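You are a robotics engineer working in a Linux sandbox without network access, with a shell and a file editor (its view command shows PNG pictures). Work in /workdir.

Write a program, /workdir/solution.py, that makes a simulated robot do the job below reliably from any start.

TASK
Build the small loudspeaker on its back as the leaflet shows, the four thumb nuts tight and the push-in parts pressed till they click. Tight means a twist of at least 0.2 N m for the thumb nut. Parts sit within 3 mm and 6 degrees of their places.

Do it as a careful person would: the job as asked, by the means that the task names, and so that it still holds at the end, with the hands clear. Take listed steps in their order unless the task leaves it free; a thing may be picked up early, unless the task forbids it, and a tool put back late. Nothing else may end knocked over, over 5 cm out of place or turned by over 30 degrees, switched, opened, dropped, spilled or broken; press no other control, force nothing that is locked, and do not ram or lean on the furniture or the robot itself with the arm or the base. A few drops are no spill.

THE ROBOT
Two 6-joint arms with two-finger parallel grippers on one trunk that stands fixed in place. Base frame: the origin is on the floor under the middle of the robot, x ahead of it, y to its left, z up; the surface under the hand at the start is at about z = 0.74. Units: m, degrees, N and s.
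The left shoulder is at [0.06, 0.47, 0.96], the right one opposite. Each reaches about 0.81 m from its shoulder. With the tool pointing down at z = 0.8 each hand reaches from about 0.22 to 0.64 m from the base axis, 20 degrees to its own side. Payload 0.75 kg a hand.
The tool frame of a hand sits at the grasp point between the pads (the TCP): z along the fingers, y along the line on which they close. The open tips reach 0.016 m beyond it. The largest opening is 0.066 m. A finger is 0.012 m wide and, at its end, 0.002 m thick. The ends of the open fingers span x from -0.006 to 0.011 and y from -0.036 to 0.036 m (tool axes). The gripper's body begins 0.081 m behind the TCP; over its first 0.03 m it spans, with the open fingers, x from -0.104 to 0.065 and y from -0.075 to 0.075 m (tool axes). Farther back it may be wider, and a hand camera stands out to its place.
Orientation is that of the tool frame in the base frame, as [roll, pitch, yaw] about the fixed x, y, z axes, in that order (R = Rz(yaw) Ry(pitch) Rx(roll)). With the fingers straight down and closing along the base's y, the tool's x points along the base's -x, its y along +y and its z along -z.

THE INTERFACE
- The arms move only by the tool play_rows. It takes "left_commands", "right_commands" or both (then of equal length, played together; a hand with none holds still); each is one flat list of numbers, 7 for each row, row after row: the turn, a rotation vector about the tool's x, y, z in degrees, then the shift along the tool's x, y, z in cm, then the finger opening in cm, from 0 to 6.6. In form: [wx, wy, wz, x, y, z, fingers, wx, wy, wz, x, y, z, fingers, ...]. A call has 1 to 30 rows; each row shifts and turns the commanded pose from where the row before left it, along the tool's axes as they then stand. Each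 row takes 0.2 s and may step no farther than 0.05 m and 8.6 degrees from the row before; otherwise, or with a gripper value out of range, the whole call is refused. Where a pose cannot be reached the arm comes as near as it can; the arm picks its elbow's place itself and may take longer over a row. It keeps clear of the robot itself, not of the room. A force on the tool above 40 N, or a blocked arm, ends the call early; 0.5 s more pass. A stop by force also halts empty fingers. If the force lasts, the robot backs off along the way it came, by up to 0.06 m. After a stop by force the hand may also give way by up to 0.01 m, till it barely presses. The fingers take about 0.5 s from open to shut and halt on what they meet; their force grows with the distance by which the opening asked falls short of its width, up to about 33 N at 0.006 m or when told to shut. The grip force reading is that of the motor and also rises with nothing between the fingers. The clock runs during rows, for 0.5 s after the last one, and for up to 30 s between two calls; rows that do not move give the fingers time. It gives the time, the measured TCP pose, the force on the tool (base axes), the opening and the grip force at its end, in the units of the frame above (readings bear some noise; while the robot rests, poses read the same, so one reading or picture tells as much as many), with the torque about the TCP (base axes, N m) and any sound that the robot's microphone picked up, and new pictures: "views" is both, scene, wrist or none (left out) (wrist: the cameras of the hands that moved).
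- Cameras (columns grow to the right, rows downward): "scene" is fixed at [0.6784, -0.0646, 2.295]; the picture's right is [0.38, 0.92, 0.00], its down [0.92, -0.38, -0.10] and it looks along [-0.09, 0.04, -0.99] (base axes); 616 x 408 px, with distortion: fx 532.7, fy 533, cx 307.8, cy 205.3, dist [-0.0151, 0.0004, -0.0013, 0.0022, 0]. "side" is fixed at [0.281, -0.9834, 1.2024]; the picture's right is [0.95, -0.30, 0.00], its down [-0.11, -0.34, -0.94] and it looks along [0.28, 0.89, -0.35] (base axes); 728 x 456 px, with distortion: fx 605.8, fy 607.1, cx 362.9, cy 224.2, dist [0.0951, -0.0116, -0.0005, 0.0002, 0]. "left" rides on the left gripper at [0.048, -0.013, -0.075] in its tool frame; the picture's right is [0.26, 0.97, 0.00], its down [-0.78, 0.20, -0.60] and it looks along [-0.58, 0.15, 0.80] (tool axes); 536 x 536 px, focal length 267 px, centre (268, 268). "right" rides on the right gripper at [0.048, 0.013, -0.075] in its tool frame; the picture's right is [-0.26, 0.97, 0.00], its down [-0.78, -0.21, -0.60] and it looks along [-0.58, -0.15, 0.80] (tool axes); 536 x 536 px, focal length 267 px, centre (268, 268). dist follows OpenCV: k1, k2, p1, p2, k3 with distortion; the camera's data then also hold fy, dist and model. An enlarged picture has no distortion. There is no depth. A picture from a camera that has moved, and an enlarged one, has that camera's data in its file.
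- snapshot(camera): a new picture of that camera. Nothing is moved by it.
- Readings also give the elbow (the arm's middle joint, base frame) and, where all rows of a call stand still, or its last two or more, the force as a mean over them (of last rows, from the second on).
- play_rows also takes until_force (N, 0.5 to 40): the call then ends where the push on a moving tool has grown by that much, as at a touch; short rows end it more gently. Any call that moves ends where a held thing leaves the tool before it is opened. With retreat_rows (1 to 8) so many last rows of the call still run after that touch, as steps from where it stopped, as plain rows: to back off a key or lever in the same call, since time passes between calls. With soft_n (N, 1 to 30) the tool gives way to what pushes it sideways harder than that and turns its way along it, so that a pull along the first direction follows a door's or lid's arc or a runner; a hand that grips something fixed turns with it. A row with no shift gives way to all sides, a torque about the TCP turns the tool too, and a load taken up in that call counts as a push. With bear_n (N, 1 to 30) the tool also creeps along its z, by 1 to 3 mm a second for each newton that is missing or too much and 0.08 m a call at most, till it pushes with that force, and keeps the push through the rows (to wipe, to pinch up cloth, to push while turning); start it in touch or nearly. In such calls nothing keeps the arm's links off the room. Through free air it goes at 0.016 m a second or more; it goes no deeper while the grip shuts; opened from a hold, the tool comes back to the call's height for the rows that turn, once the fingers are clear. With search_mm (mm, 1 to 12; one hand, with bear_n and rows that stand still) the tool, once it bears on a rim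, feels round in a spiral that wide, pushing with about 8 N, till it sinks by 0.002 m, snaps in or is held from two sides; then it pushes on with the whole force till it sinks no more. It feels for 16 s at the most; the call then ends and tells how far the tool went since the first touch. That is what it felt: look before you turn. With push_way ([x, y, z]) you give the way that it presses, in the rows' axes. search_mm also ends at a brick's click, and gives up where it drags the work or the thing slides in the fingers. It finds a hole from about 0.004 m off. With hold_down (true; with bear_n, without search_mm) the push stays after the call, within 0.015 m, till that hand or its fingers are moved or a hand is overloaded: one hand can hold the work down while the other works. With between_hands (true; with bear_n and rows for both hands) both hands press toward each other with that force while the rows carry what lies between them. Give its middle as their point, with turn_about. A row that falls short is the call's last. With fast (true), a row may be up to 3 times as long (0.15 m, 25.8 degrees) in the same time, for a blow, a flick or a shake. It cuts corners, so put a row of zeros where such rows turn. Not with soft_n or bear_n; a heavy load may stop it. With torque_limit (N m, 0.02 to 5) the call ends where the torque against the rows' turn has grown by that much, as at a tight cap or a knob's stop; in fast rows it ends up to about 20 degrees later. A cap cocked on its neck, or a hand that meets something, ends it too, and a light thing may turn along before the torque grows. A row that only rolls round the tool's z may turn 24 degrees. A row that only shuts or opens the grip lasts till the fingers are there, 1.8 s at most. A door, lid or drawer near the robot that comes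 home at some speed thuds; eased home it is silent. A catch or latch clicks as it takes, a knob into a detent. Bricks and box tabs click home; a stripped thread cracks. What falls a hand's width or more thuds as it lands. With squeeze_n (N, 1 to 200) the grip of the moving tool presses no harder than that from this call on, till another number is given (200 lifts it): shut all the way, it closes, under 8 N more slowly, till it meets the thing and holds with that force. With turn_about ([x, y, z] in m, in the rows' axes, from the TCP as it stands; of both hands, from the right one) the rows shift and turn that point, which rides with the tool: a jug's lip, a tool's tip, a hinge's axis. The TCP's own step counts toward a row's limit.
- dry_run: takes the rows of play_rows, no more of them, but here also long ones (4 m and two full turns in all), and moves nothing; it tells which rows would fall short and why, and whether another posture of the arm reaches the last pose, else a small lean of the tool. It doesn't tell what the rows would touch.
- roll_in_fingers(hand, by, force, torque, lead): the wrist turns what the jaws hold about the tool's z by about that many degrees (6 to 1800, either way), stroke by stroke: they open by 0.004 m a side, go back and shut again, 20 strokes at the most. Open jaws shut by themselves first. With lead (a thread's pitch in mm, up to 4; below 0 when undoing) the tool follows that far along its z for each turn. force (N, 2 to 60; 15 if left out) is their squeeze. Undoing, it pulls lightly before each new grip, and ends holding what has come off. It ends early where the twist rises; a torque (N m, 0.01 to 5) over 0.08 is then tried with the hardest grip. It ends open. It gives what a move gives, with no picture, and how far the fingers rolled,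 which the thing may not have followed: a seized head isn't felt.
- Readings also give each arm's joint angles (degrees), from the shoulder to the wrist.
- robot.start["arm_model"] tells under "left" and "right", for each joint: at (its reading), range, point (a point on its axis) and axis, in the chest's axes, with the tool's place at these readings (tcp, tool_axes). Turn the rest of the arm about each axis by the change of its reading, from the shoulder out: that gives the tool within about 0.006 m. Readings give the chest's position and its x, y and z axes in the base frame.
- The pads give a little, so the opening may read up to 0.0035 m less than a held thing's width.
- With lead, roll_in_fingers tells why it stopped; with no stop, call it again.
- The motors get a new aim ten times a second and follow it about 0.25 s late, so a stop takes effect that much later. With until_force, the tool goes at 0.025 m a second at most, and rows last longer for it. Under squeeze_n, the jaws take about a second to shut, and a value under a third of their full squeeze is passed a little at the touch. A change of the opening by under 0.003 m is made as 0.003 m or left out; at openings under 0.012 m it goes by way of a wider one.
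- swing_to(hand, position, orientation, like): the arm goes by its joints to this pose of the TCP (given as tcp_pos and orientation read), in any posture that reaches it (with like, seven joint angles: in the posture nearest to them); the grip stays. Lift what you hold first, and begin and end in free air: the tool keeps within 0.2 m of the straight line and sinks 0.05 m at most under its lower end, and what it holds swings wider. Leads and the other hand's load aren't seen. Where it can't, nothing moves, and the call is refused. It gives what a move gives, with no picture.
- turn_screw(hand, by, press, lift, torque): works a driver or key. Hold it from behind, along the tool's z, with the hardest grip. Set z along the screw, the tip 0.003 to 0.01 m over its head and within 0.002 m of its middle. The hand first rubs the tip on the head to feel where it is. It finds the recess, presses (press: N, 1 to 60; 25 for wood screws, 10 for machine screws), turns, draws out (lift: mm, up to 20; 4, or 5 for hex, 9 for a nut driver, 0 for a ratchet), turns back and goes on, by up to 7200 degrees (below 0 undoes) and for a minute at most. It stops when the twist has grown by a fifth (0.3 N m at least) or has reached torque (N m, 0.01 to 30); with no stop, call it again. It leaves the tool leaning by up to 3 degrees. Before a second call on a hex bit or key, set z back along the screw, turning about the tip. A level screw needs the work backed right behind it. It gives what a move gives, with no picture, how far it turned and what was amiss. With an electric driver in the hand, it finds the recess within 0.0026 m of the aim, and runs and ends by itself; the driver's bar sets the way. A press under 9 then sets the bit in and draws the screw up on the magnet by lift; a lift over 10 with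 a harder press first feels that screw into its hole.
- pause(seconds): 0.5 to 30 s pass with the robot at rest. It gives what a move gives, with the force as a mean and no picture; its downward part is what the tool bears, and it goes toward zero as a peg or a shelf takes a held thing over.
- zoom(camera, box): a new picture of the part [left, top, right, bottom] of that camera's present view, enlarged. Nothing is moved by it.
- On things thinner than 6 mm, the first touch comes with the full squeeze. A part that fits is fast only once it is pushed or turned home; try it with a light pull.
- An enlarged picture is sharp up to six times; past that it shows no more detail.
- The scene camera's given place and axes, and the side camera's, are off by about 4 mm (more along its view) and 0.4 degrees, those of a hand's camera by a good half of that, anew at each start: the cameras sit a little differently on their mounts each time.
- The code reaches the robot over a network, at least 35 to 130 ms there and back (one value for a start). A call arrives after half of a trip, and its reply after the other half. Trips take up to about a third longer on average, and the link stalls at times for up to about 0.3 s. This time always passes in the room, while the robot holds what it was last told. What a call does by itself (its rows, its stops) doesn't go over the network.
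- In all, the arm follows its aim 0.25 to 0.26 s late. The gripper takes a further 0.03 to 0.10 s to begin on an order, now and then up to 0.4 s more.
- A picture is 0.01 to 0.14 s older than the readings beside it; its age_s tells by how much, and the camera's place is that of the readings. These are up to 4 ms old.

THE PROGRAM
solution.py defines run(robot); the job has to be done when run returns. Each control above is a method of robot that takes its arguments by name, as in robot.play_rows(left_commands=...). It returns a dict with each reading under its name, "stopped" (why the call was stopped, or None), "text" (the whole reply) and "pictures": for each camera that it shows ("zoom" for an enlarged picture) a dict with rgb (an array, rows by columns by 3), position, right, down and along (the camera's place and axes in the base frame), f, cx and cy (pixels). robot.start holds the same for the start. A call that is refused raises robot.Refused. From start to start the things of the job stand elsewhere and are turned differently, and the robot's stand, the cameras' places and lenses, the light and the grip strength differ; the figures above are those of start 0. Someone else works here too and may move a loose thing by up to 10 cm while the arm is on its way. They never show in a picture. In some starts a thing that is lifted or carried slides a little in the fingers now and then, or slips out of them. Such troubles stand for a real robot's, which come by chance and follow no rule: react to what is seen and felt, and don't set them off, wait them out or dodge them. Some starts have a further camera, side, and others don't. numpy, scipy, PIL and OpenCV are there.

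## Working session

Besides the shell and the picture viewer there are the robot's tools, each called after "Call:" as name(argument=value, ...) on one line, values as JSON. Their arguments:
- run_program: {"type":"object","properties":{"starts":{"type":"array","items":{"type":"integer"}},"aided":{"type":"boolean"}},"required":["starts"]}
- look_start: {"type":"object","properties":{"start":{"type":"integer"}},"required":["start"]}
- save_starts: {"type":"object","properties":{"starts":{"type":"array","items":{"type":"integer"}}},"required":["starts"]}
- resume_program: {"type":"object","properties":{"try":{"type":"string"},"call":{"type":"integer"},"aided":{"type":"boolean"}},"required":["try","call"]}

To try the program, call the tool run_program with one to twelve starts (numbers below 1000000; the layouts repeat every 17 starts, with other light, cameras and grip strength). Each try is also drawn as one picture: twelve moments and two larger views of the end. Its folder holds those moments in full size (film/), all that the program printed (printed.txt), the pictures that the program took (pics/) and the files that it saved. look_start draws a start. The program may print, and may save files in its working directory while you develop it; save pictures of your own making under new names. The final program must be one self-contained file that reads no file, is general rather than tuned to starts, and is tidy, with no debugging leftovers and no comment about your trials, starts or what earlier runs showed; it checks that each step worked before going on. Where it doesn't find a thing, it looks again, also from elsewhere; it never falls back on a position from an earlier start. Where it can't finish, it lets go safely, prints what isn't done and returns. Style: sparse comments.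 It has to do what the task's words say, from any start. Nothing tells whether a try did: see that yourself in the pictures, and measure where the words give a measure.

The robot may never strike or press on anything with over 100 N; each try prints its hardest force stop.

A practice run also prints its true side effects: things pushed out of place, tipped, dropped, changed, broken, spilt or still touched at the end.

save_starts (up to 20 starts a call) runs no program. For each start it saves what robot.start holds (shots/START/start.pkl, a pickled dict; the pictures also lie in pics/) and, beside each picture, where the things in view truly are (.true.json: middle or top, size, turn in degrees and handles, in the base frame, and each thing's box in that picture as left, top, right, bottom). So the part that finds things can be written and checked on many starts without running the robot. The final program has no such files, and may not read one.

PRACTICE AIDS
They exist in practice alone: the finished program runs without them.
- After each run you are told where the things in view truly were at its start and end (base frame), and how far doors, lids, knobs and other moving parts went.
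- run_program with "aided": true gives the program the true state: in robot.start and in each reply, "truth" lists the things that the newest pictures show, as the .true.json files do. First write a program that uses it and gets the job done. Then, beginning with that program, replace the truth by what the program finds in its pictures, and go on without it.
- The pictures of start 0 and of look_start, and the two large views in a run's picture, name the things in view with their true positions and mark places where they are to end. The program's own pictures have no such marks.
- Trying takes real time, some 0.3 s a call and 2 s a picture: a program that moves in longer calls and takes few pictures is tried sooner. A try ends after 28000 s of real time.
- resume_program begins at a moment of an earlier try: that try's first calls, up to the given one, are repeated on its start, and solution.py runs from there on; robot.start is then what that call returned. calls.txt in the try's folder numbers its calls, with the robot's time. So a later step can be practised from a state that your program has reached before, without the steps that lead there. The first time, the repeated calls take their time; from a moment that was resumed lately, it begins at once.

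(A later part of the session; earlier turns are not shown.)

```bash
cd /workdir; cat src/f_arm.py
```

```text
# ---------------------------------------------------------------- moving the arms

STILL = [0] * 6


class Arm:
    """One arm. Its methods take and give true poses; the errors of its readings are in offsets and mount."""

    # Every descent starts with the joints set off like this, so that their friction always acts the same way.
    PRELOAD = np.radians([0.6, 0, -2.2, 1.2, 2.2, 1.5])
    # How far the command leads the joints while they rise or the wrist rolls; the shoulder's is per metre of reach.
    RISING, ROLLING = np.radians([0, -5.6, -0.7, 0, 0.25, 0]), np.radians([0, -2.3, -0.45, 0, 0.1, 0])
    GIVE = np.radians([0, 0.42, 0.4, 0, 0.8, 0])  # of each joint, per N m

    def __init__(self, robot, side):
        self.robot, self.side, self.shoulder = robot, side, SHOULDER[side]
        self.opening, self.parked, self.clicked, self.snags = 0.066, False, False, 0
        self.load = self.lost = self.hold = self.taken = self.grasp = self.origin = None
        self.hear(robot.start)
        self.command = self.reading
        self.mount = self.stated_mount = inv(self.reading) @ camera_pose(robot.start["pictures"][side])
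        self.offsets, self.lead = np.zeros(6), np.radians([-0.1, -0.3, 0.1, -0.1, -0.3, -0.2])

    def hear(self, reply):
        """Takes in a reply; tells whether the call ended early."""
        turned = Rotation.from_euler("xyz", reply[self.side + "_orientation"], degrees=True)
        self.reading = pose(reply[self.side + "_tcp_pos"], turned.as_matrix())
        self.gap, self.twist = reply[self.side + "_finger_gap"], -reply[self.side + "_ft_torque"][2]
        self.clicked |= any(sound in reply["text"].lower() for sound in ("click", "snap"))
        log_call(self, reply)  #D
        stopped = bool(reply["stopped"]) or "now the measured one" in reply["text"]
        if stopped:
            self.command = self.reading
        if self.load and self.opening == 0 and self.gap < self.grasp.grip.width - 0.009:
            part, self.load, self.lost = self.load, None, self.load.kind
            part.pose = self.pose @ self.hold
            raise Trouble(f"the {part.kind} slipped out of the fingers")
        return stopped

    @property
    def pose(self):
        return forward(self.side, inverse(self.side, self.reading) + self.offsets)[0]

    @property
    def weight(self):
        return WEIGHT.get(self.load.kind, 0) if self.load else 0

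    def joints(self, T):
        return inverse(self.side, T) - self.offsets

    def sag(self, q):
        return self.GIVE * forward(self.side, q)[1][2] * self.weight

    def radius(self, p):
        return np.linalg.norm((p - self.shoulder)[..., :2], axis=-1)

    def strain(self, T, weight=0):
        """How awkward a tool pose is for this arm; infinite where it is out of range."""
        q = self.joints(T)
        if (q < LIMITS[0]).any() or (q > LIMITS[1]).any() or self.radius(T[:3, 3] - WRIST * T[:3, 2]) < 0.25:
            return np.inf
        q = q / DEG
        stretch = (min(0, q[2] + 35) / 35) ** 2 + weight * (min(0, q[2] + 25) / 60) ** 2
        return stretch + (q[3] / 90) ** 2 + (max(0, abs(q[5]) - 110) / 100) ** 2

    def drawn_in(self, T):
        """The pose itself, or one nearer to the shoulder where it is too far."""
        w = T[:3, 3] - WRIST * T[:3, 2] - self.shoulder
        excess = norm(w[:2]) - np.sqrt((0.596 - 0.002 * self.weight) ** 2 - w[2] ** 2)
        return shifted(T, -level(bearing(w)) * max(excess, 0))

    def rows_to(self, goal, step):
        spin, shift = turn_of(self.command[:3, :3].T @ goal[:3, :3]), goal[:3, 3] - self.command[:3, 3]
        n = int(max(norm(shift) / step, norm(spin) / min(8 * DEG, 5 * step))) + 1
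        rows = [[*spin / n / DEG, *shift / n * 100 @ self.command[:3, :3] @ turn(spin * k / n)] for k in range(n)]
        self.command = goal
        return rows

    def pace(self):
        """The longest row: far out and under load, the drag of faster joints reads as a large force."""
        return 0.006 if self.weight and self.radius(self.command[:3, 3]) > 0.62 else 0.05

    def play(self, *legs):
        """Moves the commanded pose through legs of (pose, metres a row)."""
        rows = [row for goal, step in legs for row in self.rows_to(goal, min(step, self.pace()))]
        for first in range(0, len(rows), 30):
            if self.send(rows[first:first + 30]):
                raise Stopped(f"the {self.side} arm was stopped")

    def send(self, rows, **options):
        flat = [float(x) for row in rows for x in (*row, self.opening * 100)]
        return self.hear(self.robot.play_rows(**{self.side + "_commands": flat}, **options))

    def set_fingers(self, opening, squeeze=200):
        self.opening = float(np.clip(opening, 0, 0.066))
        self.send([STILL], squeeze_n=squeeze)

    def aim(self, T, lead=None):
        """The command that brings the tool to a pose, by default at the end of a descent."""
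        q = self.joints(T)
        lead = self.lead if lead is None else lead * (1, self.radius(T[:3, 3]), 1, 1, 1, 1)
        return forward(self.side, q + lead + self.sag(q))[0]

    def swing(self, T, lead=np.zeros(6)):
        goal, sign = self.aim(T, lead), -1 if self.side == "left" else 1
        like = np.insert(inverse(self.side, goal) / DEG * (sign, 1, 1, sign, 1, sign) + (0, 0, 90, 0, 0, 0), 2, 0)
        angles = Rotation.from_matrix(goal[:3, :3]).as_euler("xyz", degrees=True)
        self.parked = False
        try:
            reply = self.robot.swing_to(hand=self.side, position=goal[:3, 3].tolist(),
                                        orientation=angles.tolist(), like=like.tolist())
        except self.robot.Refused:
            log("REFUSED", (inverse(self.side, self.command) / DEG).round(0), (inverse(self.side, goal) / DEG).round(0), self.command[:3, 3], goal[:3, 3])  #D
            return self.creep(goal)
        self.command = goal
        if self.hear(reply):
            log("SWING STOPPED")  #D
            self.creep(goal)

    def creep(self, goal):
        way = np.linspace(inverse(self.side, self.command), inverse(self.side, goal), 9)
        self.play(*((forward(self.side, q)[0], 0.02) for q in way[1:]))

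    def rise(self, height):
        """Lifts the tool straight up; the first leg only takes up the joints' friction."""
        if height > 0.002:
            here, step = self.pose, 0.012 if self.weight else 0.02
            top = self.drawn_in(shifted(here, EZ * (height + 0.003)))
            self.play((self.aim(here, self.RISING), 0.03), (self.aim(top, self.RISING), step))
            missing = top[2, 3] - self.pose[2, 3]
            log("rise", *mmdeg(offset(self.pose, top)))  #D
            if missing > 0.007:
                self.play((self.drawn_in(shifted(self.command, EZ * missing)), step))

    def unstretch(self):
        """Slides a heavy load inward where the arm is too straight to lift it."""
        if self.weight and self.joints(self.pose)[2] < -47 * DEG:
            self.play((shifted(self.command, 0.028 * EZ - 0.03 * level(bearing(self.pose[:3, 3] - self.shoulder))), 0.004))

    def descend(self, T, run=0.015, learning=0.8):
        """Comes down to a pose from above, and learns by how much the joints trail."""
        goal, height = self.aim(T), run + 0.09 * self.radius(T[:3, 3]) ** 2 + 0.003 * self.weight
        top = forward(self.side, inverse(self.side, self.drawn_in(shifted(goal, EZ * height))) + self.PRELOAD)[0]
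        self.play((top, 0.03), (shifted(goal, EZ * 0.014), 0.012), (goal, 0.006))
        miss, q = offset(self.pose, T), inverse(self.side, self.reading)
        trail = np.clip(inverse(self.side, self.command) - q - self.sag(q), -3 * DEG, 3 * DEG)
        self.lead = self.lead + learning * (trail - self.lead)
        log("descend miss", *mmdeg(miss), "lead", (self.lead / DEG).round(1))  #D
        return miss

    def pressing(self):
        """The way in which the command has to go for the soft arm to press straight down."""
        return unit(-EZ - 0.28 * level(bearing(self.reading[:3, 3] - self.shoulder)))

    def lower(self, depth, beyond=0.0):
        """Goes straight down toward a touch, and then presses."""
        low = shifted(self.command, -EZ * max(depth, 0))
        try:
            self.play((low, 0.004), (shifted(low, self.pressing() * beyond), 0.004))
        except Stopped:
            self.swing(self.pose)

    def wiggle(self, size, twist):
        """Swivels the hand from the wrist in a widening spiral, turning it to and fro as well."""
        middle, wrist = self.command, pose(-EZ * WRIST)
        swivels = [np.array([size / WRIST * np.cos(k), size / WRIST * np.sin(k), twist * np.sin(0.62 * k)])
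                   * (0.4 + 0.6 * k / 20) for k in range(21)]
        self.play(*((middle @ wrist @ pose(R=turn(v)) @ inv(wrist), 0.03) for v in swivels), (middle, 0.03))

    def bear(self, force, rows, **options):
        """Presses with a force, then lets the push off."""
        way = self.pressing()
        self.command = shifted(self.reading, way * force * 0.0015)
        self.send([STILL] * rows, bear_n=force, push_way=(way @ self.reading[:3, :3]).tolist(), **options)
        self.swing(self.pose)

    @property
    def wrist_angle(self):
        return inverse(self.side, self.reading)[5] / DEG

    def roll(self, angle, step, start=None, about=PAD[0], **options):
        """Turns the last joint to this angle, about a line between the pads; tells whether the twist ended it."""
        rows = [STILL] + ([] if start is None else self.rows_to(start, 0.04))
        by, axis = angle - inverse(self.side, self.command)[5] / DEG, pose(EX * about)
        n = min(int(max(abs(by) / step, abs(by * DEG * about) / 0.0015)) + 1, 30 - len(rows))
        self.command = self.command @ axis @ flat_pose(0, 0, 0, by * DEG) @ inv(axis)
        return self.send(rows + [[0, 0, by / n, 0, 0, 0]] * n, turn_about=[float(about), 0, 0], **options)

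    def upright_at(self, point, angle, about=PAD[0]):
        """The tool pointing down, with its last joint at this angle and the line between its pads through a point."""
        R = turn(EZ * (bearing(point - self.shoulder) - angle * DEG - self.offsets[5])) @ DOWN
        return pose(point - R[:, 0] * about, R)

    def look(self):
        picture = self.robot.snapshot(camera=self.side)["pictures"][self.side]
        self.reading = camera_pose(picture) @ inv(self.stated_mount)
        view = View(picture)
        self.place_view(view)
        return view

    def place_view(self, view):
        view.arm, view.camera, view.fingers = self, self.pose @ self.mount, [(fingers_shape(self.gap), self.pose)]


class Calibration:
    """A Kalman filter over both arms' joint offsets and camera mounts, the scene camera and the work."""

    SLOTS = {"left": (slice(0, 6), slice(6, 12)), "right": (slice(12, 18), slice(18, 24))}
    SCENE, WORK = slice(24, 30), slice(30, 36)

    def __init__(self, arms):
        self.arms, self.scene, self.work = arms, np.zeros(6), np.eye(4)
        arm = [np.diag(np.square(np.radians([1.5, 1, 1, 3, 1.5, 3]))), spread(2, 2, 2.5, 0.25, 0.25, 0.25)]
        self.cov = block_diag(*arm, *arm, spread(4, 4, 8, 0.4, 0.4, 0.4), spread(0, 0, 0.3, 0.05, 0.05, 0))

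    def loosen(self, shift, twist):
        self.cov[self.WORK, self.WORK] += spread(shift, shift, 0, 0, 0, twist)

    def sensitivity(self, view, point):
        """How a thing at this point seems to move in a view with each of the errors."""
        H, from_camera = np.zeros((6, len(self.cov))), carry(point - view.camera[:3, 3])
        if view.arm is None:
            H[:, self.SCENE] = -from_camera
        else:
            tool, J = forward(view.arm.side, inverse(view.arm.side, view.arm.pose))
            joints, mount = self.SLOTS[view.arm.side]
            H[:, joints], H[:, mount] = -carry(point - tool[:3, 3]) @ J, -from_camera @ both(tool[:3, :3])
        return H

    def doubt(self, view, point):
        H = self.sensitivity(view, point)
        return H @ self.cov @ H.T

    def learn(self, view, shape, T, H, noise, others, least):
        """Fits a shape that is expected at T and corrects the errors; gives its pose in the corrected view."""
        S = H @ self.cov @ H.T + noise
        fit = view.find(shape, T, S, others, least)
        if fit.quality < least:
            return None
        gain = self.cov @ H.T
        change = gain @ np.linalg.solve(S, offset(fit.pose, T))
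        self.cov += np.diag((0.04 * change) ** 2) - gain @ np.linalg.solve(np.eye(6) + fit.info @ S, fit.info) @ gain.T
        self.cov = (self.cov + self.cov.T) / 2
        seen = inv(view.camera) @ fit.pose
        for arm in self.arms:
            joints, mount = self.SLOTS[arm.side]
            arm.offsets, arm.mount = arm.offsets + change[joints], nudged(arm.mount, change[mount])
        self.scene, self.work = self.scene + change[self.SCENE], nudged(self.work, change[self.WORK])
        if view.arm is None:
            view.camera = nudged(view.camera, change[self.SCENE])
        else:
            view.arm.place_view(view)
            log("offsets", view.arm.side, (view.arm.offsets / DEG).round(1), mmdeg(offset(view.arm.mount, view.arm.stated_mount))[0])  #D
        return view.camera @ seen

    def see_work(self, view, shape, others, least=0.6):
        H = self.sensitivity(view, self.work[:3, 3])
        H[:, self.WORK] = np.eye(6)
        return self.learn(view, shape, self.work, H, spread(0.8, 0.8, 0.8, 0.25, 0.25, 0.25), others, least)

    def see_fingers(self, arm):
        view = arm.look()
        H, view.fingers = self.sensitivity(view, arm.pose[:3, 3]), []
        H[:, self.SLOTS[arm.side][0]] = 0
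        noise = spread(0.3, 0.2, 0.3, 0.05, 0.05, 0.05)
        return self.learn(view, fingers_shape(arm.gap, False), arm.pose, H, noise, (), 0.85) is not None
```

```bash
cd /workdir; cat src/a_geom.py src/b_shape.py src/c_parts.py
```

```text
"""Builds the small loudspeaker: board, damping blocks, baffle, thumb nuts, drivers, vents, knob."""
import itertools

import cv2
import numpy as np
from scipy.linalg import block_diag
from scipy.spatial import ConvexHull
from scipy.spatial.transform import Rotation

MM = 0.001
DEG = np.pi / 180
TABLE = 0.74
EX, EY, EZ = np.eye(3)
DOWN = np.diag([-1.0, 1.0, -1.0])
HANDS = ("left", "right")


class Trouble(Exception):
    """A step did not work out."""


class Stopped(Trouble):
    """A move ended early."""


# ---------------------------------------------------------------- geometry

def norm(v):
    return float(np.linalg.norm(v))


def unit(v):
    return v / (np.linalg.norm(v, axis=-1, keepdims=True) + 1e-12)


def wrap(a, period=2 * np.pi):
    return (a + period / 2) % period - period / 2


def turn(v):
    return cv2.Rodrigues(np.asarray(v, float))[0]


def turn_of(R):
    return Rotation.from_matrix(R).as_rotvec()


def pose(p=(0, 0, 0), R=np.eye(3)):
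    T = np.eye(4)
    T[:3, :3], T[:3, 3] = R, p
    return T


def flat_pose(x, y, z, yaw=0.0):
    return pose((x, y, z), turn(EZ * yaw))


def inv(T):
    return pose(-T[:3, :3].T @ T[:3, 3], T[:3, :3].T)


def apply(T, X):
    return np.asarray(X) @ T[:3, :3].T + T[:3, 3]


def nudged(T, x):
    """T shifted by x[:3] and turned about its own origin by x[3:], both along the outer axes."""
    return pose(T[:3, 3] + x[:3], turn(x[3:]) @ T[:3, :3])


def shifted(T, d):
    return pose(T[:3, 3] + d, T[:3, :3])


def offset(T, base):
    return np.r_[T[:3, 3] - base[:3, 3], turn_of(T[:3, :3] @ base[:3, :3].T)]


def bearing(v):
    return float(np.arctan2(v[1], v[0]))


def level(angle):
    return np.array([np.cos(angle), np.sin(angle), 0.0])


def angle_between(a, b):
    return float(np.arccos(np.clip(unit(a) @ unit(b), -1, 1)))


def turn_onto(a, b):
    return turn(unit(np.cross(a, b)) * angle_between(a, b))


def skew(v):
    return np.array([[0, -v[2], v[1]], [v[2], 0, -v[0]], [-v[1], v[0], 0]])


def carry(lever):
    """Turns a nudge about one point into the same nudge about a point that lies lever away."""
    return np.block([[np.eye(3), -skew(lever)], [np.zeros((3, 3)), np.eye(3)]])


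def both(R):
    return np.kron(np.eye(2), R)


def spread(*sigmas):
    """Covariance of a pose from three sigmas in mm and three in degrees."""
    return np.diag(np.square(np.array(sigmas) * [MM, MM, MM, DEG, DEG, DEG]))

# ---------------------------------------------------------------- shapes

class Shape:
    """Boxes (with holes along z), wedges and bodies turned about z, given in mm."""

    def __init__(self):
        self.boxes, self.holes, self.cones, self.wedges, self.lines, self.rings = [], [], [], [], [], []

    def box(self, centre, size, z, colour, holes=()):
        lo = np.r_[np.subtract(centre, np.divide(size, 2)), z[0]] * MM
        hi = np.r_[np.add(centre, np.divide(size, 2)), z[1]] * MM
        self.boxes.append(np.r_[lo, hi, colour])
        for a, b in itertools.combinations(itertools.product((0, 1), repeat=3), 2):
            if np.abs(np.subtract(a, b)).sum() == 1:
                self.lines.append(np.r_[np.where(a, hi, lo), np.where(b, hi, lo)])
        for x, y, r in holes:
            self.holes.append((len(self.boxes) - 1, x * MM, y * MM, r * MM))
            self.rings += [np.array([x, y, h, r]) * MM for h in z]
        return self

    def lathe(self, centre, *profile):
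        """profile: (radius, height, colour of the stretch that follows), from the foot up and inward."""
        for (r0, z0, colour), (r1, z1, _) in zip(profile, profile[1:]):
            z1 = z1 + 0.02 * (z0 == z1)
            self.cones.append(np.r_[np.array([*centre, r0, z0, r1, z1]) * MM, colour])
        self.rings += [np.array([*centre, z, r]) * MM for r, z, _ in profile if r > 0]
        return self

    def wedge(self, *sections):
        """A black convex body through rectangles (z, x range, y range); the first stretch has edges."""
        corners = np.array([[(x, y, z) for x in xs for y in ys] for z, xs, ys in sections]) * MM
        self.wedges.append(np.unique(ConvexHull(corners.reshape(-1, 3)).equations.round(7), axis=0))
        tip, back = corners[:2]
        self.lines += [np.r_[a, b] for a, b in zip([*tip, *tip], [*back, *tip[[1, 3, 0, 2]]])]
        return self

    def distance(self, X):
        """Distance from points to the shape, with its holes filled and its cones widened to cylinders."""
        gaps = [np.abs(X - (b[:3] + b[3:6]) / 2) - (b[3:6] - b[:3]) / 2 for b in self.boxes]
        gaps += [np.c_[np.hypot(*(X[:, :2] - c[:2]).T) - max(c[2], c[4]),
                       np.abs(X[:, 2] - (c[3] + c[5]) / 2) - abs(c[5] - c[3]) / 2] for c in self.cones]
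        return min((np.linalg.norm(np.maximum(g, 0), axis=1) + np.minimum(g.max(1), 0)).min() for g in gaps)

    def cast(self, eye, rays):
        """Depth, colour and normal of the first surface along each ray."""
        n = np.arange(len(rays))
        depth, colour, normal = np.full(len(n), np.inf), np.zeros((len(n), 3)), np.zeros((len(n), 3))
        rays = np.where(np.abs(rays) < 1e-9, 1e-9, rays)
        if self.boxes:
            B = np.array(self.boxes)
            a, b = (B[:, :3] - eye) / rays[:, None], (B[:, 3:6] - eye) / rays[:, None]
            near = np.minimum(a, b)
            enter, leave, face = near.max(2), np.maximum(a, b).min(2), near.argmax(2)
            for k, x, y, r in self.holes:
                o, d = eye[:2] - (x, y), rays[:, :2]
                qa, qb = (d * d).sum(1), d @ o
                root = np.sqrt(np.maximum(qb * qb - qa * (o @ o - r * r), 0))
                inside = ((-qb - root) / qa < enter[:, k]) & (enter[:, k] < (-qb + root) / qa)
                enter[inside, k], face[inside, k] = ((-qb + root) / qa)[inside], 0
            enter[(enter > leave) | (enter < 0)] = np.inf
            k = enter.argmin(1)
            depth, colour, normal = enter[n, k], B[k, 6:], -np.eye(3)[face[n, k]] * np.sign(rays)
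        if self.cones:
            C = np.array(self.cones)
            slope = (C[:, 4] - C[:, 2]) / (C[:, 5] - C[:, 3])
            o, r, dr = eye[:2] - C[:, :2], C[:, 2] + slope * (eye[2] - C[:, 3]), rays[:, 2:] * slope
            qa, qb = (rays[:, :2] ** 2).sum(1)[:, None] - dr * dr, rays[:, :2] @ o.T - r * dr
            disc = qb * qb - qa * ((o * o).sum(1) - r * r)
            t = (np.array([-1, 1])[:, None, None] * np.sqrt(np.abs(disc)) - qb) / qa
            along = (eye[2] + t * rays[:, 2:] - C[:, 3]) / (C[:, 5] - C[:, 3])
            t = np.where((disc > 0) & (along >= 0) & (along <= 1) & (t > 0), t, np.inf).min(0)
            k = t.argmin(1)
            hit = t[n, k] < depth
            k, t = k[hit], t[n, k][hit]
            out = unit(np.c_[unit(o[k] + t[:, None] * rays[hit, :2]), -slope[k]])
            depth[hit], colour[hit] = t, C[k, 6:]
            normal[hit] = -out * np.sign((out * rays[hit]).sum(1))[:, None]
        for planes in self.wedges:
            speed = rays @ planes[:, :3].T + 1e-12
            t = -(planes[:, :3] @ eye + planes[:, 3]) / speed
            enter, leave = np.where(speed < 0, t, -np.inf).max(1), np.where(speed < 0, np.inf, t).min(1)
            hit = (enter < leave) & (enter > 0) & (enter < depth)
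            depth[hit], colour[hit], normal[hit] = enter[hit], BLACK, 0
        return depth, colour, normal

    def outline(self, eye, pitch):
        """Points and tangents on all edges and silhouettes; pitch(points) gives their spacing."""
        lines = list(self.lines)
        for x, y, r0, z0, r1, z1, *_ in self.cones:
            to = eye[:2] - (x, y)
            cos = (r0 + (r1 - r0) / (z1 - z0) * (eye[2] - z0)) / (norm(to) + 1e-9)
            for side in (-1, 1) if abs(cos) < 1 else ():
                d = level(bearing(to) + side * np.arccos(cos))
                lines.append(np.r_[(x, y, z0) + r0 * d, (x, y, z1) + r1 * d])
        points, tangents = [], []
        for line in lines:
            a, b = line[:3], line[3:]
            n = int(norm(b - a) / pitch((a + b) / 2))
            points.append(a + (np.arange(n)[:, None] + 0.5) / max(n, 1) * (b - a))
            tangents.append(np.tile(unit(b - a), (n, 1)))
        for ring in self.rings:
            a = np.linspace(0, 2 * np.pi, max(8, int(2 * np.pi * ring[3] / pitch(ring[:3]))), endpoint=False)
            points.append(ring[:3] + ring[3] * np.c_[np.cos(a), np.sin(a), 0 * a])
            tangents.append(np.c_[-np.sin(a), np.cos(a), 0 * a])
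        return np.vstack(points), np.vstack(tangents)

WOOD, PLY, WALNUT, SLATE = (185, 140, 85), (175, 132, 80), (85, 58, 48), (72, 70, 75)
STEEL, BRASS, SHADED, COPPER, RED = (215, 210, 200), (205, 145, 25), (90, 62, 20), (150, 70, 25), (185, 52, 38)
GREEN, YELLOW, WHITE, FOAM = (55, 110, 62), (220, 170, 45), (225, 208, 185), (165, 150, 132)
BLACK, DARK, CONE, ALLOY, MIRROR = (55, 51, 49), (22, 20, 17), (138, 143, 124), (190, 182, 170), (170, 135, 88)
CORNERS = list(itertools.product((-1, 1), repeat=2))
STUDS = [(114 * i, 64 * j) for i, j in CORNERS]
RIM, FACE = 72, 84


def cabinet_shape():
    s = Shape().box((0, 0), (237, 137), (0, 10.3), PLY)
    for k in (-1, 1):
        s.box((0, 74.2 * k), (260, 11.6), (0, RIM), WALNUT).box((124.2 * k, 0), (11.6, 136.8), (0, RIM), WALNUT)
        s.box((28.5 * k - 50, 0), (3.5, 98.5), (10.3, 15.8), PLY)
    for k in (-1, 0, 1):
        s.box((-50, 47.5 * k), (53.5, 3.5), (10.3, 15.8), PLY)
    for i, j in CORNERS:
        s.box((111.4 * i, 61.4 * j), (14, 14), (10.3, 71.6), PLY)
        s.lathe((114 * i, 64 * j), (2.4, 71.6, STEEL), (2.4, 90, STEEL), (0, 91, None))
        s.lathe((72 + 28 * i, 19.3 * j), (4.5, 10.3, WHITE), (4.5, 17, WHITE), (0, 17, None))
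        if j < 0:
            s.lathe((72 + 28 * i, -19.3), (2.2, 17, WHITE), (2.2, 24.4, WHITE), (0, 24.4, None))
    return s


SHAPES = {
    "cabinet": cabinet_shape(),
    "baffle": Shape()
    .box((0, 0), (260, 160), (0, 12), SLATE,
         [(x, y, 3.6) for x, y in STUDS] + [(-50, 0, 45.1), (58, 0, 18.7), (30, 50, 13.5), (30, -50, 13.5)])
    .lathe((108, 0), (4.8, 12, STEEL), (4.8, 14.2, STEEL), (2.4, 14.2, STEEL), (2.4, 24, STEEL), (0, 24, None)),
    "board": Shape()
    .box((0, 0), (72, 55), (0, 2.5), GREEN, [(28, -19, 3), (-28, -19, 3)])
    .box((27, 9), (7.9, 24), (2.5, 9.4), WHITE)
    .lathe((-27, 12), (5.4, 2.5, YELLOW), (5.4, 14.3, YELLOW), (0, 14.3, None))
    .lathe((0, 0), (16, 2.5, BLACK), (16, 4.7, BLACK), (14.7, 4.7, COPPER), (14.7, 23, BLACK), (16, 23, BLACK),
           (16, 25, BLACK), (0, 25, None)),
    "block": Shape().box((0, 0), (49.4, 40.4), (0, 23.7), FOAM),
    "nut": Shape().lathe((0, 0), (9, 0, SHADED), (9, 4.5, SHADED), (13.05, 4.5, BRASS), (12.8, 14, BRASS),
                         (3.25, 14, BLACK), (3.25, 0, None)),
    "woofer": Shape().lathe((0, 0), (30, 0, BLACK), (30, 14, BLACK), (44, 44.5, BLACK), (54, 44.5, BLACK),
                            (54, 48.5, BLACK), (41, 48.5, DARK), (34.1, 46.3, CONE), (10.8, 40, COPPER),
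                            (10.8, 61, COPPER), (7, 68, COPPER), (0, 71, None)),
    "tweeter": Shape().lathe((0, 0), (18.2, 0, MIRROR), (18.2, 30, ALLOY), (24.7, 30, ALLOY), (24.7, 30.5, ALLOY),
                             (22.5, 32, ALLOY), (10.6, 27, BLACK), (0, 28.7, None)),
    "vent": Shape().lathe((0, 0), (10, 0, RED), (11.9, 0, RED), (13.1, 1.8, RED), (13.1, 42.3, RED), (17, 42.3, RED),
                          (17, 51.4, RED), (13.9, 51.4, (90, 20, 12)), (10, 0, None)),
    "knob": Shape().lathe((0, 0), (8.6, 0, (95, 78, 60)), (7.9, 10.9, WHITE), (7.6, 19, WHITE), (0, 19, None)),
}



def fingers_shape(gap, whole=True):
    s = Shape()
    for k in (-1, 1):
        tip, middle, knee, root = ((z, xs, k * (gap / 2 / MM + np.array(ys))) for z, xs, ys in FINGER)
        s.wedge(tip, middle)
        if whole:
            s.wedge(middle, knee).wedge(knee, root)
    return s


FINGER = [(15.2, (-1, 8.6), (0, 2.3)), (-20, (-13.6, 15.8), (3.4, 17.3)), (-44, (-22, 24), (5.3, 29)),
          (-81, (-25, 29), (7, 33))]
CLOUDS = {kind: np.vstack([shape.outline(EZ, lambda _: 0.015)[0], np.reshape(shape.lines, (-1, 3))])
          for kind, shape in SHAPES.items()}
BODY = np.array([p for xs, ys, zs in [((-25, 0, 30), range(-75, 76, 15), (-81,)),
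                                      ((45, 65), (-25, -8, 8, 25), (-66, -85, -105)),
                                      ((-45, -65, -88, -110), (-24, 0, 24), (-100, -125))]
                 for p in itertools.product(xs, ys, zs)]) * MM
FINGER_CLOUD = fingers_shape(0).outline(EZ, lambda _: 0.009)[0]


def hand_cloud(gap):
    return np.vstack([BODY, FINGER_CLOUD + np.sign(FINGER_CLOUD[:, 1:2] + 1e-9) * EY * gap / 2])


class Grip:
    """Where the pads meet a part (mm) and the heading along which they close (None: any; AXIAL: along z).

    A grip with a penalty serves only to move the part nearer, not to fit it.
    """

    def __init__(self, point, heading, width, squeeze=200, penalty=0.0, spare=20, lean=50, skew=0):
        self.point, self.heading, self.width = np.array(point) * MM, heading, width * MM
        self.opening, self.squeeze, self.penalty = min(width + spare, 66) * MM, squeeze, penalty
        self.lean, self.skews = lean * DEG, {0, -skew * DEG, skew * DEG}


AXIAL = "axial"
PAD, TIP = np.array([3, 0, 8.5]) * MM, np.array([3, 0, 15.2]) * MM
GRIPS = {
    "cabinet": [*(Grip((x, 74.2 * k, 56), 90, 11.6, spare=26, lean=30) for x in (-70, 0, 70) for k in (-1, 1)),
                *(Grip((124.2 * k, 0, 56), 0, 11.6, spare=26, lean=30) for k in (-1, 1))],
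    "board": [*(Grip((0, 0, 16), heading, 29.4) for heading in (90, 70, 110)), Grip((0, 0, 24), None, 32, 25, 0.7)],
    "block": [Grip((0, 0, 17), 0, 49.4, 20), Grip((0, 0, 15), 90, 40.4, 20, 0.1, spare=26, skew=18)],
    "baffle": [Grip((17.2, 0, 7), 0, 44.2, spare=16, lean=21),
               *(Grip((3.3, 33.3 * k, 7), 32 * k, 35.8, 200, 1, spare=12, lean=21) for k in (-1, 1)),
               *(Grip((-50, 62.5 * k, 7), 90, 35, 200, 2) for k in (-1, 1)),
               *(Grip((30, 71.7 * k, 7), 90, 16.5, 200, 2.2, spare=12, lean=29) for k in (-1, 1)),
               Grip((103.4, 0, 7), 0, 53.3, 200, 2.4, lean=36), Grip((-112.5, 0, 7), 0, 35, 200, 2.6)],
    "nut": [Grip((0, 0, 10), None, 26, 25)],
    "woofer": [Grip((0, 0, 53), None, 21.6)],
    "tweeter": [Grip((0, 0, 30), None, 50)],
    "vent": [Grip((0, 0, 51), None, 34)],
    "knob": [Grip((0, 0, 14), None, 16.2)],
}
GRIPS_LYING = {
    "vent": [Grip((0, 0, 47), None, 34), Grip((0, 0, 27), None, 26.2, 25, 1.5, skew=22),
             Grip((0, 0, 25.7), AXIAL, 51.4, 25, 2)],
    "nut": [Grip((0, 0, 10.5), None, 25, skew=15), Grip((0, 0, 7), AXIAL, 14, 25, 1, skew=15)],
    "knob": [Grip((0, 0, 10), None, 16.2, skew=22), Grip((0, 0, 9.5), AXIAL, 19, 25, 1, skew=18)],
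}
# In the leaflet's order: where each part's foot goes, in the cabinet's frame (mm).
SEATS = [("board", (72, 0, 17)), ("block", (-50, -23.75, 10.3)), ("block", (-50, 23.75, 10.3)),
         ("baffle", (0, 0, RIM)), *(("nut", (*STUDS[k], FACE)) for k in (0, 3, 1, 2)),
         ("tweeter", (58, 0, FACE - 21.5)), ("woofer", (-50, 0, FACE - 44.5)),
         ("vent", (30, -50, FACE - 42.3)), ("vent", (30, 50, FACE - 42.3)), ("knob", (108, 0, FACE + 2.2))]
# Height of each part's foot when it first meets the work (mm).
FIRST_TOUCH = {"board": 24.4, "block": 15.8, "baffle": 91, "nut": 91, "tweeter": FACE, "woofer": FACE - 36,
               "vent": FACE, "knob": RIM + 24}
WEIGHT = {"baffle": 3.7, "woofer": 7.0}
PUSH_IN = ("tweeter", "woofer", "vent", "knob")
# Height of the face that the fingertips may press on, and their opening for it (mm).
PRESS = {"tweeter": (31.5, 42), "woofer": (70, 0), "vent": (51.4, 28.5), "knob": (19, 0)}
# Degrees by which a part is turned to and fro to find its seat.
TWIST = {"board": 4, "block": 4, "baffle": 1.5}
# The wrist's range for a stroke on a nut, and how far a nut surely runs free (degrees).
STROKE, FREE_RUN = 157, 1800


class Part:
    def __init__(self, kind, T):
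        self.kind, self.pose, self.shape, self.cloud = kind, T, SHAPES[kind], CLOUDS[kind]
        self.seat, self.fitted, self.visited = None, False, []

    @property
    def place(self):
        return self.pose[:3, 3]

    @property
    def upright(self):
        return self.pose[2, 2] > 0.9

    @property
    def round(self):
        return not self.shape.boxes

    def begun(self, seat):
        """Whether it lies in this seat, or is a nut on its stud or a push-in part in its hole."""
        if self.seat is None:
            return False
        miss, rim = self.miss(self.seat, pose(seat)), FIRST_TOUCH[self.kind] * MM - seat[2]
        height = rim + 0.002 if self.kind == "nut" else rim - 0.002 if self.round else 0.002
        return norm(miss[:2]) < 0.003 and miss[2] < height and norm(miss[3:5]) < (11 if self.round else 2.8) * DEG

    def miss(self, T, place):
        """How far a pose is off a place, at the part's top, which is seen best."""
        top = pose(EZ * GRIPS[self.kind][0].point[2])
        return offset(T @ top, place @ top)
```

```bash
cd /workdir; cat src/d_view.py src/e_kin.py src/z_debug.py; cat build.py x0.py x6.py x7.py
```

```text
# ---------------------------------------------------------------- seeing

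class View:
    """A picture with the pose of its camera (x right, y down, z along)."""

    def __init__(self, picture, camera=None):
        self.rgb = picture["rgb"].astype(np.float32)
        self.f, self.centre = float(picture["f"]), np.array([picture["cx"], picture["cy"]]) - 0.5
        self.size = np.array(self.rgb.shape[1::-1])
        self.camera = camera_pose(picture) if camera is None else camera
        self.arm, self.fingers = None, []
        self.key = picture.get('position'), picture.get('age_s'), picture['cx']  #D

    def project(self, X):
        q = (np.asarray(X) - self.camera[:3, 3]) @ self.camera[:3, :3]
        return q[..., :2] / np.maximum(q[..., 2:], 1e-3) * self.f + self.centre, q[..., 2]

    def rays(self, uv):
        return np.c_[(uv - self.centre) / self.f, np.ones(len(uv))] @ self.camera[:3, :3].T

    def on_plane(self, uv, z):
        rays = self.rays(np.reshape(uv, (-1, 2)))
        return self.camera[:3, 3] + rays * (z - self.camera[2, 3]) / np.minimum(rays[:, 2:], -1e-3)

    def inside(self, uv, margin=3):
        return ((uv > margin) & (uv < self.size - 1 - margin)).all(-1)

    def render(self, uv, bodies):
        """Depth, expected colour and index of the body (-1: none) seen at these pixels."""
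        rays = self.rays(uv)
        depth, colour, owner = np.full(len(uv), np.inf), np.tile(np.float64(WOOD), (len(uv), 1)), np.full(len(uv), -1)
        for k, (shape, T) in enumerate(bodies):
            d, c, n = shape.cast(apply(inv(T), self.camera[:3, 3]), rays @ T[:3, :3])
            hit = d < depth
            depth[hit], owner[hit] = d[hit], k
            colour[hit] = c[hit] * (0.6 + 0.4 * np.clip(n[hit] @ T[2, :3], 0, 1))[:, None]
        return depth, colour, owner

    def edges(self, shape, T, others=(), pitch=4.0):
        """The visible edges of a shape: points in its frame, normals in the picture, expected colour steps."""
        eye = apply(inv(T), self.camera[:3, 3])
        P, tangent = shape.outline(eye, lambda p: pitch * norm(p - eye) / self.f)
        uv, z = self.project(apply(T, P))
        along = self.project(apply(T, P + 1e-4 * tangent))[0] - uv
        keep = self.inside(uv) & (z > 0.02) & (np.linalg.norm(along, axis=1) * z / self.f > 2e-5)
        P, uv, z, normal = P[keep], uv[keep], z[keep], unit(along[keep])[:, ::-1] * (1, -1)
        probes = np.vstack([uv + k * normal for k in (-0.15, 0.15, -1.2, 1.2)])
        depth, colour, owner = (a.reshape(4, len(P), *a.shape[1:])
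                                for a in self.render(probes, [(shape, T), *others, *self.fingers]))
        slack = np.maximum(1.5 * MM, 2.5 * z / self.f)
        close, far = colour[1] - colour[0], colour[3] - colour[2]
        strength = np.linalg.norm(far, axis=1) / np.linalg.norm(colour[2] + colour[3], axis=1) * 2
        keep = ((depth[:2].min(0) > z - slack) & (owner[:2] == 0).any(0) & (strength > 0.15)
                & ((owner[2:] <= 0) | (depth[2:] > z - slack)).all(0) & ((close * far).sum(1) > 0.3 * (far * far).sum(1)))
        # Foam in shadow and bright metal may be darker or lighter than anything but black.
        known = (colour[2:].max(2).min(0) < 60) | all(shape is not SHAPES[kind] for kind in ("block", "nut", "tweeter"))
        return P[keep], normal[keep], (unit(far) * known[:, None])[keep]

    def response(self, uv, normal, step, reach, blur):
        """How well the picture matches the expected colour steps, along each normal."""
        s = np.arange(-reach - 1.0, reach + 1.1, 0.5)
        image = cv2.GaussianBlur(self.rgb, (0, 0), blur)
        profile = 0
        for side in (-1.2, 0, 1.2):
            at = (uv + side * normal[:, ::-1] * (1, -1))[:, None] + s[:, None] * normal[:, None]
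            profile = profile + cv2.remap(image, at.astype(np.float32), None, cv2.INTER_LINEAR,
                                          borderMode=cv2.BORDER_REPLICATE) / 3
        change = profile[:, 4:] - profile[:, :-4]
        size = np.linalg.norm(change, axis=2)
        agree = np.where(step.any(1)[:, None], np.einsum("nsc,nc->ns", change, step) / (size + 1e-6), 0.7)
        mean = unit(profile[:, 4:] + profile[:, :-4])
        hue = np.linalg.norm(change - mean * (change * mean).sum(2, keepdims=True), axis=2)
        return s[2:-2], size * np.clip(agree + 0.1, 0, 1) + hue, np.linalg.norm(profile[:, 2:-2], axis=2)

    def candidates(self, uv, normal, step, reach, blur):
        """For each edge point the few best places along its normal, and how distinct they are (0 to 1)."""
        s, score, bright = self.response(uv, normal, step, reach, blur)
        a, b, c = score[:, :-2], score[:, 1:-1], score[:, 2:]
        peak = np.where((b >= a) & (b > c), b / (bright[:, 1:-1] * 0.06 + 6) * max(1, blur), 0)
        rows, best = np.arange(len(uv))[:, None], np.argsort(-peak, axis=1)[:, :4]
        fine = 0.25 * (a - c) / np.minimum(a - 2 * b + c, -1e-6)
        peak = peak[rows, best]
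        return (s[1:-1] + np.clip(fine, -0.25, 0.25))[rows, best], np.clip(peak - 0.45, 0, None) / (peak + 0.3)

    def jacobian(self, X, origin, normal):
        """Change of the edges' places along their normals with a nudge of the body."""
        q = (X - self.camera[:3, 3]) @ self.camera[:3, :3]
        g = (np.c_[normal, -(normal * q[:, :2]).sum(1) / q[:, 2]] * self.f / q[:, 2:]) @ self.camera[:3, :3].T
        return np.c_[g, np.cross(X - origin, g)]

    def coarse(self, shape, T, others, reach):
        """Slides a shape across the picture, by up to reach pixels, to where its edges match best."""
        P, normal, step = self.edges(shape, T, others)
        if len(P) < 8:
            return T, 0.0
        pick = np.linspace(0, len(P) - 1, min(len(P), 150)).astype(int)
        (uv, z), normal, step = self.project(apply(T, P[pick])), normal[pick], step[pick]
        grid = float(np.clip(np.ptp(uv, axis=0).max() / 45, 1, 4))
        image = cv2.GaussianBlur(self.rgb, (0, 0), 0.8 * grid)
        scale = (np.linalg.norm(image, axis=2, keepdims=True) * 0.06 + 6) / grid * 4
        gx, gy = (cv2.Sobel(image, -1, dx, 1 - dx) / scale for dx in (1, 0))
        s = np.arange(-(reach // grid), reach // grid + 1) * grid
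        shifts = np.stack(np.meshgrid(s, s), -1).reshape(-1, 2)
        shifts = shifts[np.linalg.norm(shifts, axis=1) <= reach]
        at = (uv[None] + shifts[:, None]).astype(np.float32)
        known = step.any(1)
        step = np.where(known[:, None], step, (0.8, 0.5, 0.2))
        ax, ay = ((cv2.remap(g, at, None, cv2.INTER_LINEAR) * step).sum(2) for g in (gx, gy))
        across = ax * normal[:, 0] + ay * normal[:, 1]
        across = np.where(known, across, np.abs(across))
        score = (np.clip(across, 0, None) ** 3 / (np.hypot(ax, ay) ** 3 + 0.8 * np.hypot(ax, ay) ** 2 + 0.05)).mean(1)
        k = np.argmax(score * (1 - 0.15 * (shifts ** 2).sum(1) / reach ** 2))
        return shifted(T, self.camera[:3, :2] @ shifts[k] * np.median(z) / self.f), float(score[k])

    def fit(self, shape, prior, cov, others=(), start=None, reach=8):
        """Fits a shape's edges to the picture, given a prior pose and its covariance."""
        T = prior if start is None else start
        firm = np.linalg.inv(cov)
        for reach in [r for r in (16, 8, 4) if r <= reach] + [2.5, 2]:
            P, normal, step = self.edges(shape, T, others)
            if len(P) < 8:
                return Fit(prior, np.zeros((6, 6)), 0.0, 0)
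            seen = self.project(apply(T, P))[0]
            places, distinct = self.candidates(seen, normal, step, int(reach + 1), max(0.7, reach / 8))
            for width in np.geomspace(reach * 0.7, max(reach * 0.25, 0.7), 5):
                X = apply(T, P)
                miss = places - ((self.project(X)[0] - seen) * normal).sum(1)[:, None]
                vote = distinct / (1 + (miss / width) ** 2) ** 2
                rows, k = np.arange(len(P)), vote.argmax(1)
                miss, J = miss[rows, k], self.jacobian(X, T[:3, 3], normal)
                weight = vote[rows, k] / (width ** 2 + len(P) / 150)
                info = (J.T * weight) @ J
                T = nudged(T, np.linalg.solve(info + firm, J.T @ (weight * miss) - firm @ offset(T, prior)))
        good = np.clip(2.5 * distinct, 0, 1) * (np.abs(places - (places[rows, k] - miss)[:, None]) < 1.2)
        return Fit(T, info, float(good.max(1).mean()), len(P))

    def find(self, shape, prior, cov, others=(), least=0.6):
        """Like fit, but searches as widely as the covariance asks."""
        reach = 3 * np.sqrt(np.linalg.eigvalsh(cov[:3, :3])[-1]) * self.f / norm(prior[:3, 3] - self.camera[:3, 3])
        fit = self.fit(shape, prior, cov, others) if reach < 12 else Fit(prior, None, 0.0, 0)
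        if fit.quality < max(least, 0.8):
            twist, size = min(np.sqrt(cov[5, 5]), 15 * DEG), np.abs(shape.boxes)[:, :6].max() if shape.boxes else 0.03
            steps = int(twist * max(size, 0.06) / 0.0035 + 0.6) if shape.boxes or prior[2, 2] < 0.9 else 0
            starts = [self.coarse(shape, nudged(prior, np.r_[0, 0, 0, 0, 0, a]), others, np.clip(reach, 15, 90))
                      for a in np.linspace(-2 * twist, 2 * twist, 2 * steps + 1) * (steps > 0)]
            for start, _ in sorted(starts, key=lambda s: -s[1])[:2]:
                fit = max(fit, self.fit(shape, prior, cov, others, start), key=lambda f: f.quality)
        log_fit(self, shape, prior, fit, others)  #D
        return fit


class Fit:
    def __init__(self, T, info, quality, count):
        self.pose, self.info, self.quality, self.count = T, info, quality, count


def camera_pose(picture):
    axes = np.array([picture["right"], picture["down"], picture["along"]], float).T
    return pose(picture["position"], Rotation.from_matrix(axes).as_matrix())


# ---------------------------------------------------------------- arm kinematics

SHOULDER = {"left": np.array([0.06, 0.47, 0.96]), "right": np.array([0.06, -0.47, 0.96])}
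UPPER, FORE, WRIST = np.array([0.06, 0.0, 0.3]), 0.3, 0.1997
AXES = (EZ, EY, EY, EX, EY, EX)
HAND_AXES = np.array([[0.0, 0, 1], [0, 1, 0], [-1, 0, 0]])
LIMITS = np.radians([[-150, -60, -60, -100, 15, -166], [150, 68, 70, 100, 120, 166]])


def forward(side, q):
    """Tool pose and its Jacobian for joint angles q (the elbow reads 0 at a right angle)."""
    p, R, points, axes = SHOULDER[side], np.eye(3), [], []
    for angle, axis, link in zip(q, AXES, (0 * EX, UPPER, FORE * EX, 0 * EX, WRIST * EX, 0 * EX)):
        points.append(p)
        axes.append(R @ axis)
        R = R @ turn(axis * angle)
        p = p + R @ link
    return pose(p, R @ HAND_AXES), np.c_[np.cross(axes, p - np.array(points)), axes].T


def inverse(side, T):
    """Joint angles for a tool pose, with the arm stretched toward it if it is too far."""
    w = T[:3, 3] - WRIST * T[:3, 2] - SHOULDER[side]
    upper, far = norm(UPPER), norm(w)
    lift = np.arccos(np.clip((upper ** 2 + far ** 2 - FORE ** 2) / (2 * upper * far), -1, 1))
    bend = np.arccos(np.clip((far ** 2 - upper ** 2 - FORE ** 2) / (2 * upper * FORE), -1, 1))
    slope = np.arctan2(w[2], norm(w[:2])) + lift
    heading, shoulder = bearing(w), np.arctan2(UPPER[2], UPPER[0]) - slope
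    M = (turn(EZ * heading) @ turn(EY * (bend - slope))).T @ T[:3, :3] @ HAND_AXES.T
    return np.array([heading, shoulder, bend - slope - shoulder, np.arctan2(M[1, 0], -M[2, 0]),
                     np.arccos(np.clip(M[0, 0], -1, 1)), np.arctan2(M[0, 1], M[0, 2])])



import pickle, time, base64, traceback
np.set_printoptions(precision=3, suppress=True, linewidth=200)
FITS, CALLS = [], [0]
LOG = []
def log(*a):
    LOG.append(' '.join(str(np.round(x, 3) if isinstance(x, (float, np.ndarray)) else x) for x in (CALLS[0], *a)))
def flush():
    open('log.txt', 'w').write('\n'.join(LOG) + '\n'); pickle.dump(FITS, open('fits.pkl', 'wb'))
def register():
    import sys, types
    m = sys.modules['sol'] = types.ModuleType('sol')
    for k, v in list(globals().items()):
        if isinstance(v, type) and v.__module__ == __name__: v.__module__ = 'sol'; setattr(m, k, v)
def resume(robot):
    register()
    if not RESUME: return None
    job = pickle.loads(base64.b64decode(RESUME[1])); CALLS[0] = RESUME[0]; attach(job, robot); return job
def log_fit(view, shape, prior, fit, others):
    name = lambda s: ([k for k, v in SHAPES.items() if v is s] + ['fingers'])[0]
    d = offset(fit.pose, prior)
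    log('fit', len(FITS), name(shape), 'q', round(fit.quality, 2), 'n', fit.count, *mmdeg(d))
    FITS.append(dict(call=CALLS[0], key=view.key, camera=view.camera, kind=name(shape), prior=prior, pose=fit.pose, quality=fit.quality,
                     gap=view.arm.gap if view.arm else None, tool=view.arm.pose if view.arm else None, others=[(name(s), T) for s, T in others]))
KIND = {'speaker cabinet': 'cabinet', 'damping block': 'block', 'speaker baffle': 'baffle', 'crossover board': 'board', 'thumb nut': 'nut', 'woofer': 'woofer', 'tweeter': 'tweeter', 'bass vent': 'vent', 'level knob': 'knob'}
def truepose(t):
    k = KIND[t['name']]; c = np.array(t['centre'])
    if t['tilt'] > 45:
        R = turn(EZ * (t['yaw'] + 180) * DEG) @ turn(EY * t['tilt'] * DEG); return pose(c - R[:, 2] * t['size'][2] / 2, R)
    return flat_pose(c[0], c[1], c[2] - t['size'][2] / 2 if k == 'baffle' else t['foot_top_z'][0], t['yaw'] * DEG)
class Counted:
    def __init__(s, robot): s.robot, s.start, s.Refused, s.truth = robot, robot.start, robot.Refused, robot.start.get('truth')
    def __getattr__(s, n):
        def f(**kw):
            CALLS[0] += 1
            r = getattr(s.robot, n)(**kw)
            if r.get('truth'): s.truth = r['truth']
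            return r
        return f
def checkpoint(job, tag):
    robot = job.robot
    for o in (job, *job.arms): o.robot = None
    for p in job.bench.parts: p.shape = None
    pickle.dump(job, open(f'ck_{CALLS[0]}.pkl', 'wb'))
    attach(job, robot)
    log('CHECKPOINT', tag); flush()
def attach(job, robot):
    for o in (job, *job.arms): o.robot = robot
    for p in job.bench.parts: p.shape = SHAPES[p.kind]
def truth_of(job, kind, near=None):
    L = [t for t in job.robot.truth or [] if KIND.get(t['name']) == kind]
    if near is not None: L = sorted(L, key=lambda t: norm(t['centre'] - near))[:1]
    for t in L: log('TRUTH', kind, t['centre'], t['yaw'], t['tilt'], t['foot_top_z'])
def mmdeg(d): return [' '.join('%.1f' % x for x in v).join('[]') for v in (d[:3] * 1000, d[3:] / DEG)]
def log_call(arm, r):
    extra = [l for l in r['text'].splitlines() if not l.startswith(('left_', 'right_', 'chest', 'time_s')) or len(l) > 90]
    extra = [l for l in extra if 'joints allow' not in l and l.strip()]
    log('call', arm.side[0], r['time_s'], (arm.reading[:3, 3] * 1000).round(1), round(arm.gap * 1000, 1), r[arm.side + '_ft_force'], r[arm.side + '_ft_torque'][2], r[arm.side + '_joint angles'][-1], *extra)

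def run(robot):
    robot = Counted(robot); t0 = time.process_time()
    job = resume(robot) or Job(robot)
    try:
        try:
            if job.cabinet is None: job.prepare()
            elif job.done == 0: job.persist(job.move_cabinet)
            job.assemble()
        except Trouble as trouble: print(f"Not done ({trouble}): " + ", ".join(kind for kind, _ in SEATS[job.done:]))
        checkpoint(job, 'end')
        job.leave()
    except Exception: log(traceback.format_exc()); print(traceback.format_exc()[-300:])
    print('troubles', sum('TROUBLE' in l for l in LOG), 'cpu', round(time.process_time() - t0))
    flush()
"""build.py [dev patch file] [ck=path]: makes solution.py; with no argument, the final one."""
import sys,glob,re,base64
args=sys.argv[1:]
src=''.join(open(f).read() for f in sorted(glob.glob('/workdir/src/[a-y]_*.py')))
if args:
    src+=open('/workdir/src/z_debug.py').read()
    ck=[a[3:] for a in args if a.startswith('ck=')]
    src+='\nRESUME=%r\n'%((int(re.findall(r'ck_(\d+)',ck[0])[0]),base64.b64encode(open(ck[0],'rb').read())) if ck else None,)
    for a in args:
        if not a.startswith('ck='): src+='\n'+open(a).read()
else: src=''.join(l for l in src.splitlines(True) if not l.rstrip().endswith('#D'))
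open('/workdir/solution.py','w').write(src); compile(src,'solution.py','exec'); print(len(src.splitlines()),'lines')


def assemble(self):
    mode = int(round(self.robot.start['left_tcp_pos'][0] * 1e4)) if not hasattr(self, 'mode') else self.mode
    self.mode = mode
    skip = SKIPS[mode % len(SKIPS)]
    print('skipping', skip)
    for kind, seat in SEATS[self.done:]:
        if kind not in skip and self.done not in skip:
            checkpoint(self, kind)
            for arm in self.arms: arm.clicked = False
            self.persist(self.install, kind, np.array(seat) * MM)
        self.done += 1
Job.assemble = assemble
SKIPS = [('board', 'block', 'nut', 11), ('board', 'block', 6, 7, *PUSH_IN)] * 2 + [(5, 6, 7, *PUSH_IN)]

def run(robot):
    robot = Counted(robot); job = resume(robot); arm = job.arms[1]
    arm.hear(robot.start); arm.command = arm.reading
    try:
        inward = -level(bearing(arm.pose[:3, 3] - arm.shoulder))
        arm.play((shifted(arm.command, 0.035 * inward + 0.012 * EZ), 0.003))
        q = inverse(arm.side, arm.reading)
        def go(d):
            rows = arm.rows_to(forward('right', q + np.radians(d))[0], 0.004)
            r = robot.play_rows(right_commands=[float(x) for row in rows for x in (*row, arm.opening * 100)]); st = arm.hear(r); LOG.pop()
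            log(np.round(d, 1), st, ((inverse(arm.side, arm.reading) - q) / DEG).round(1), r['right_ft_force'], r['right_ft_torque'], r['right_finger_gap'])
            return st
        for k in range(2, 12):
            if go([0, -0.8 * k, max(-1.3, -0.3 * k), 0, 0, 0]): break
        job.see_load(arm.look())
    except Exception: log(traceback.format_exc()[-400:])
    flush(); print('\n'.join(l[:150] for l in LOG))
```

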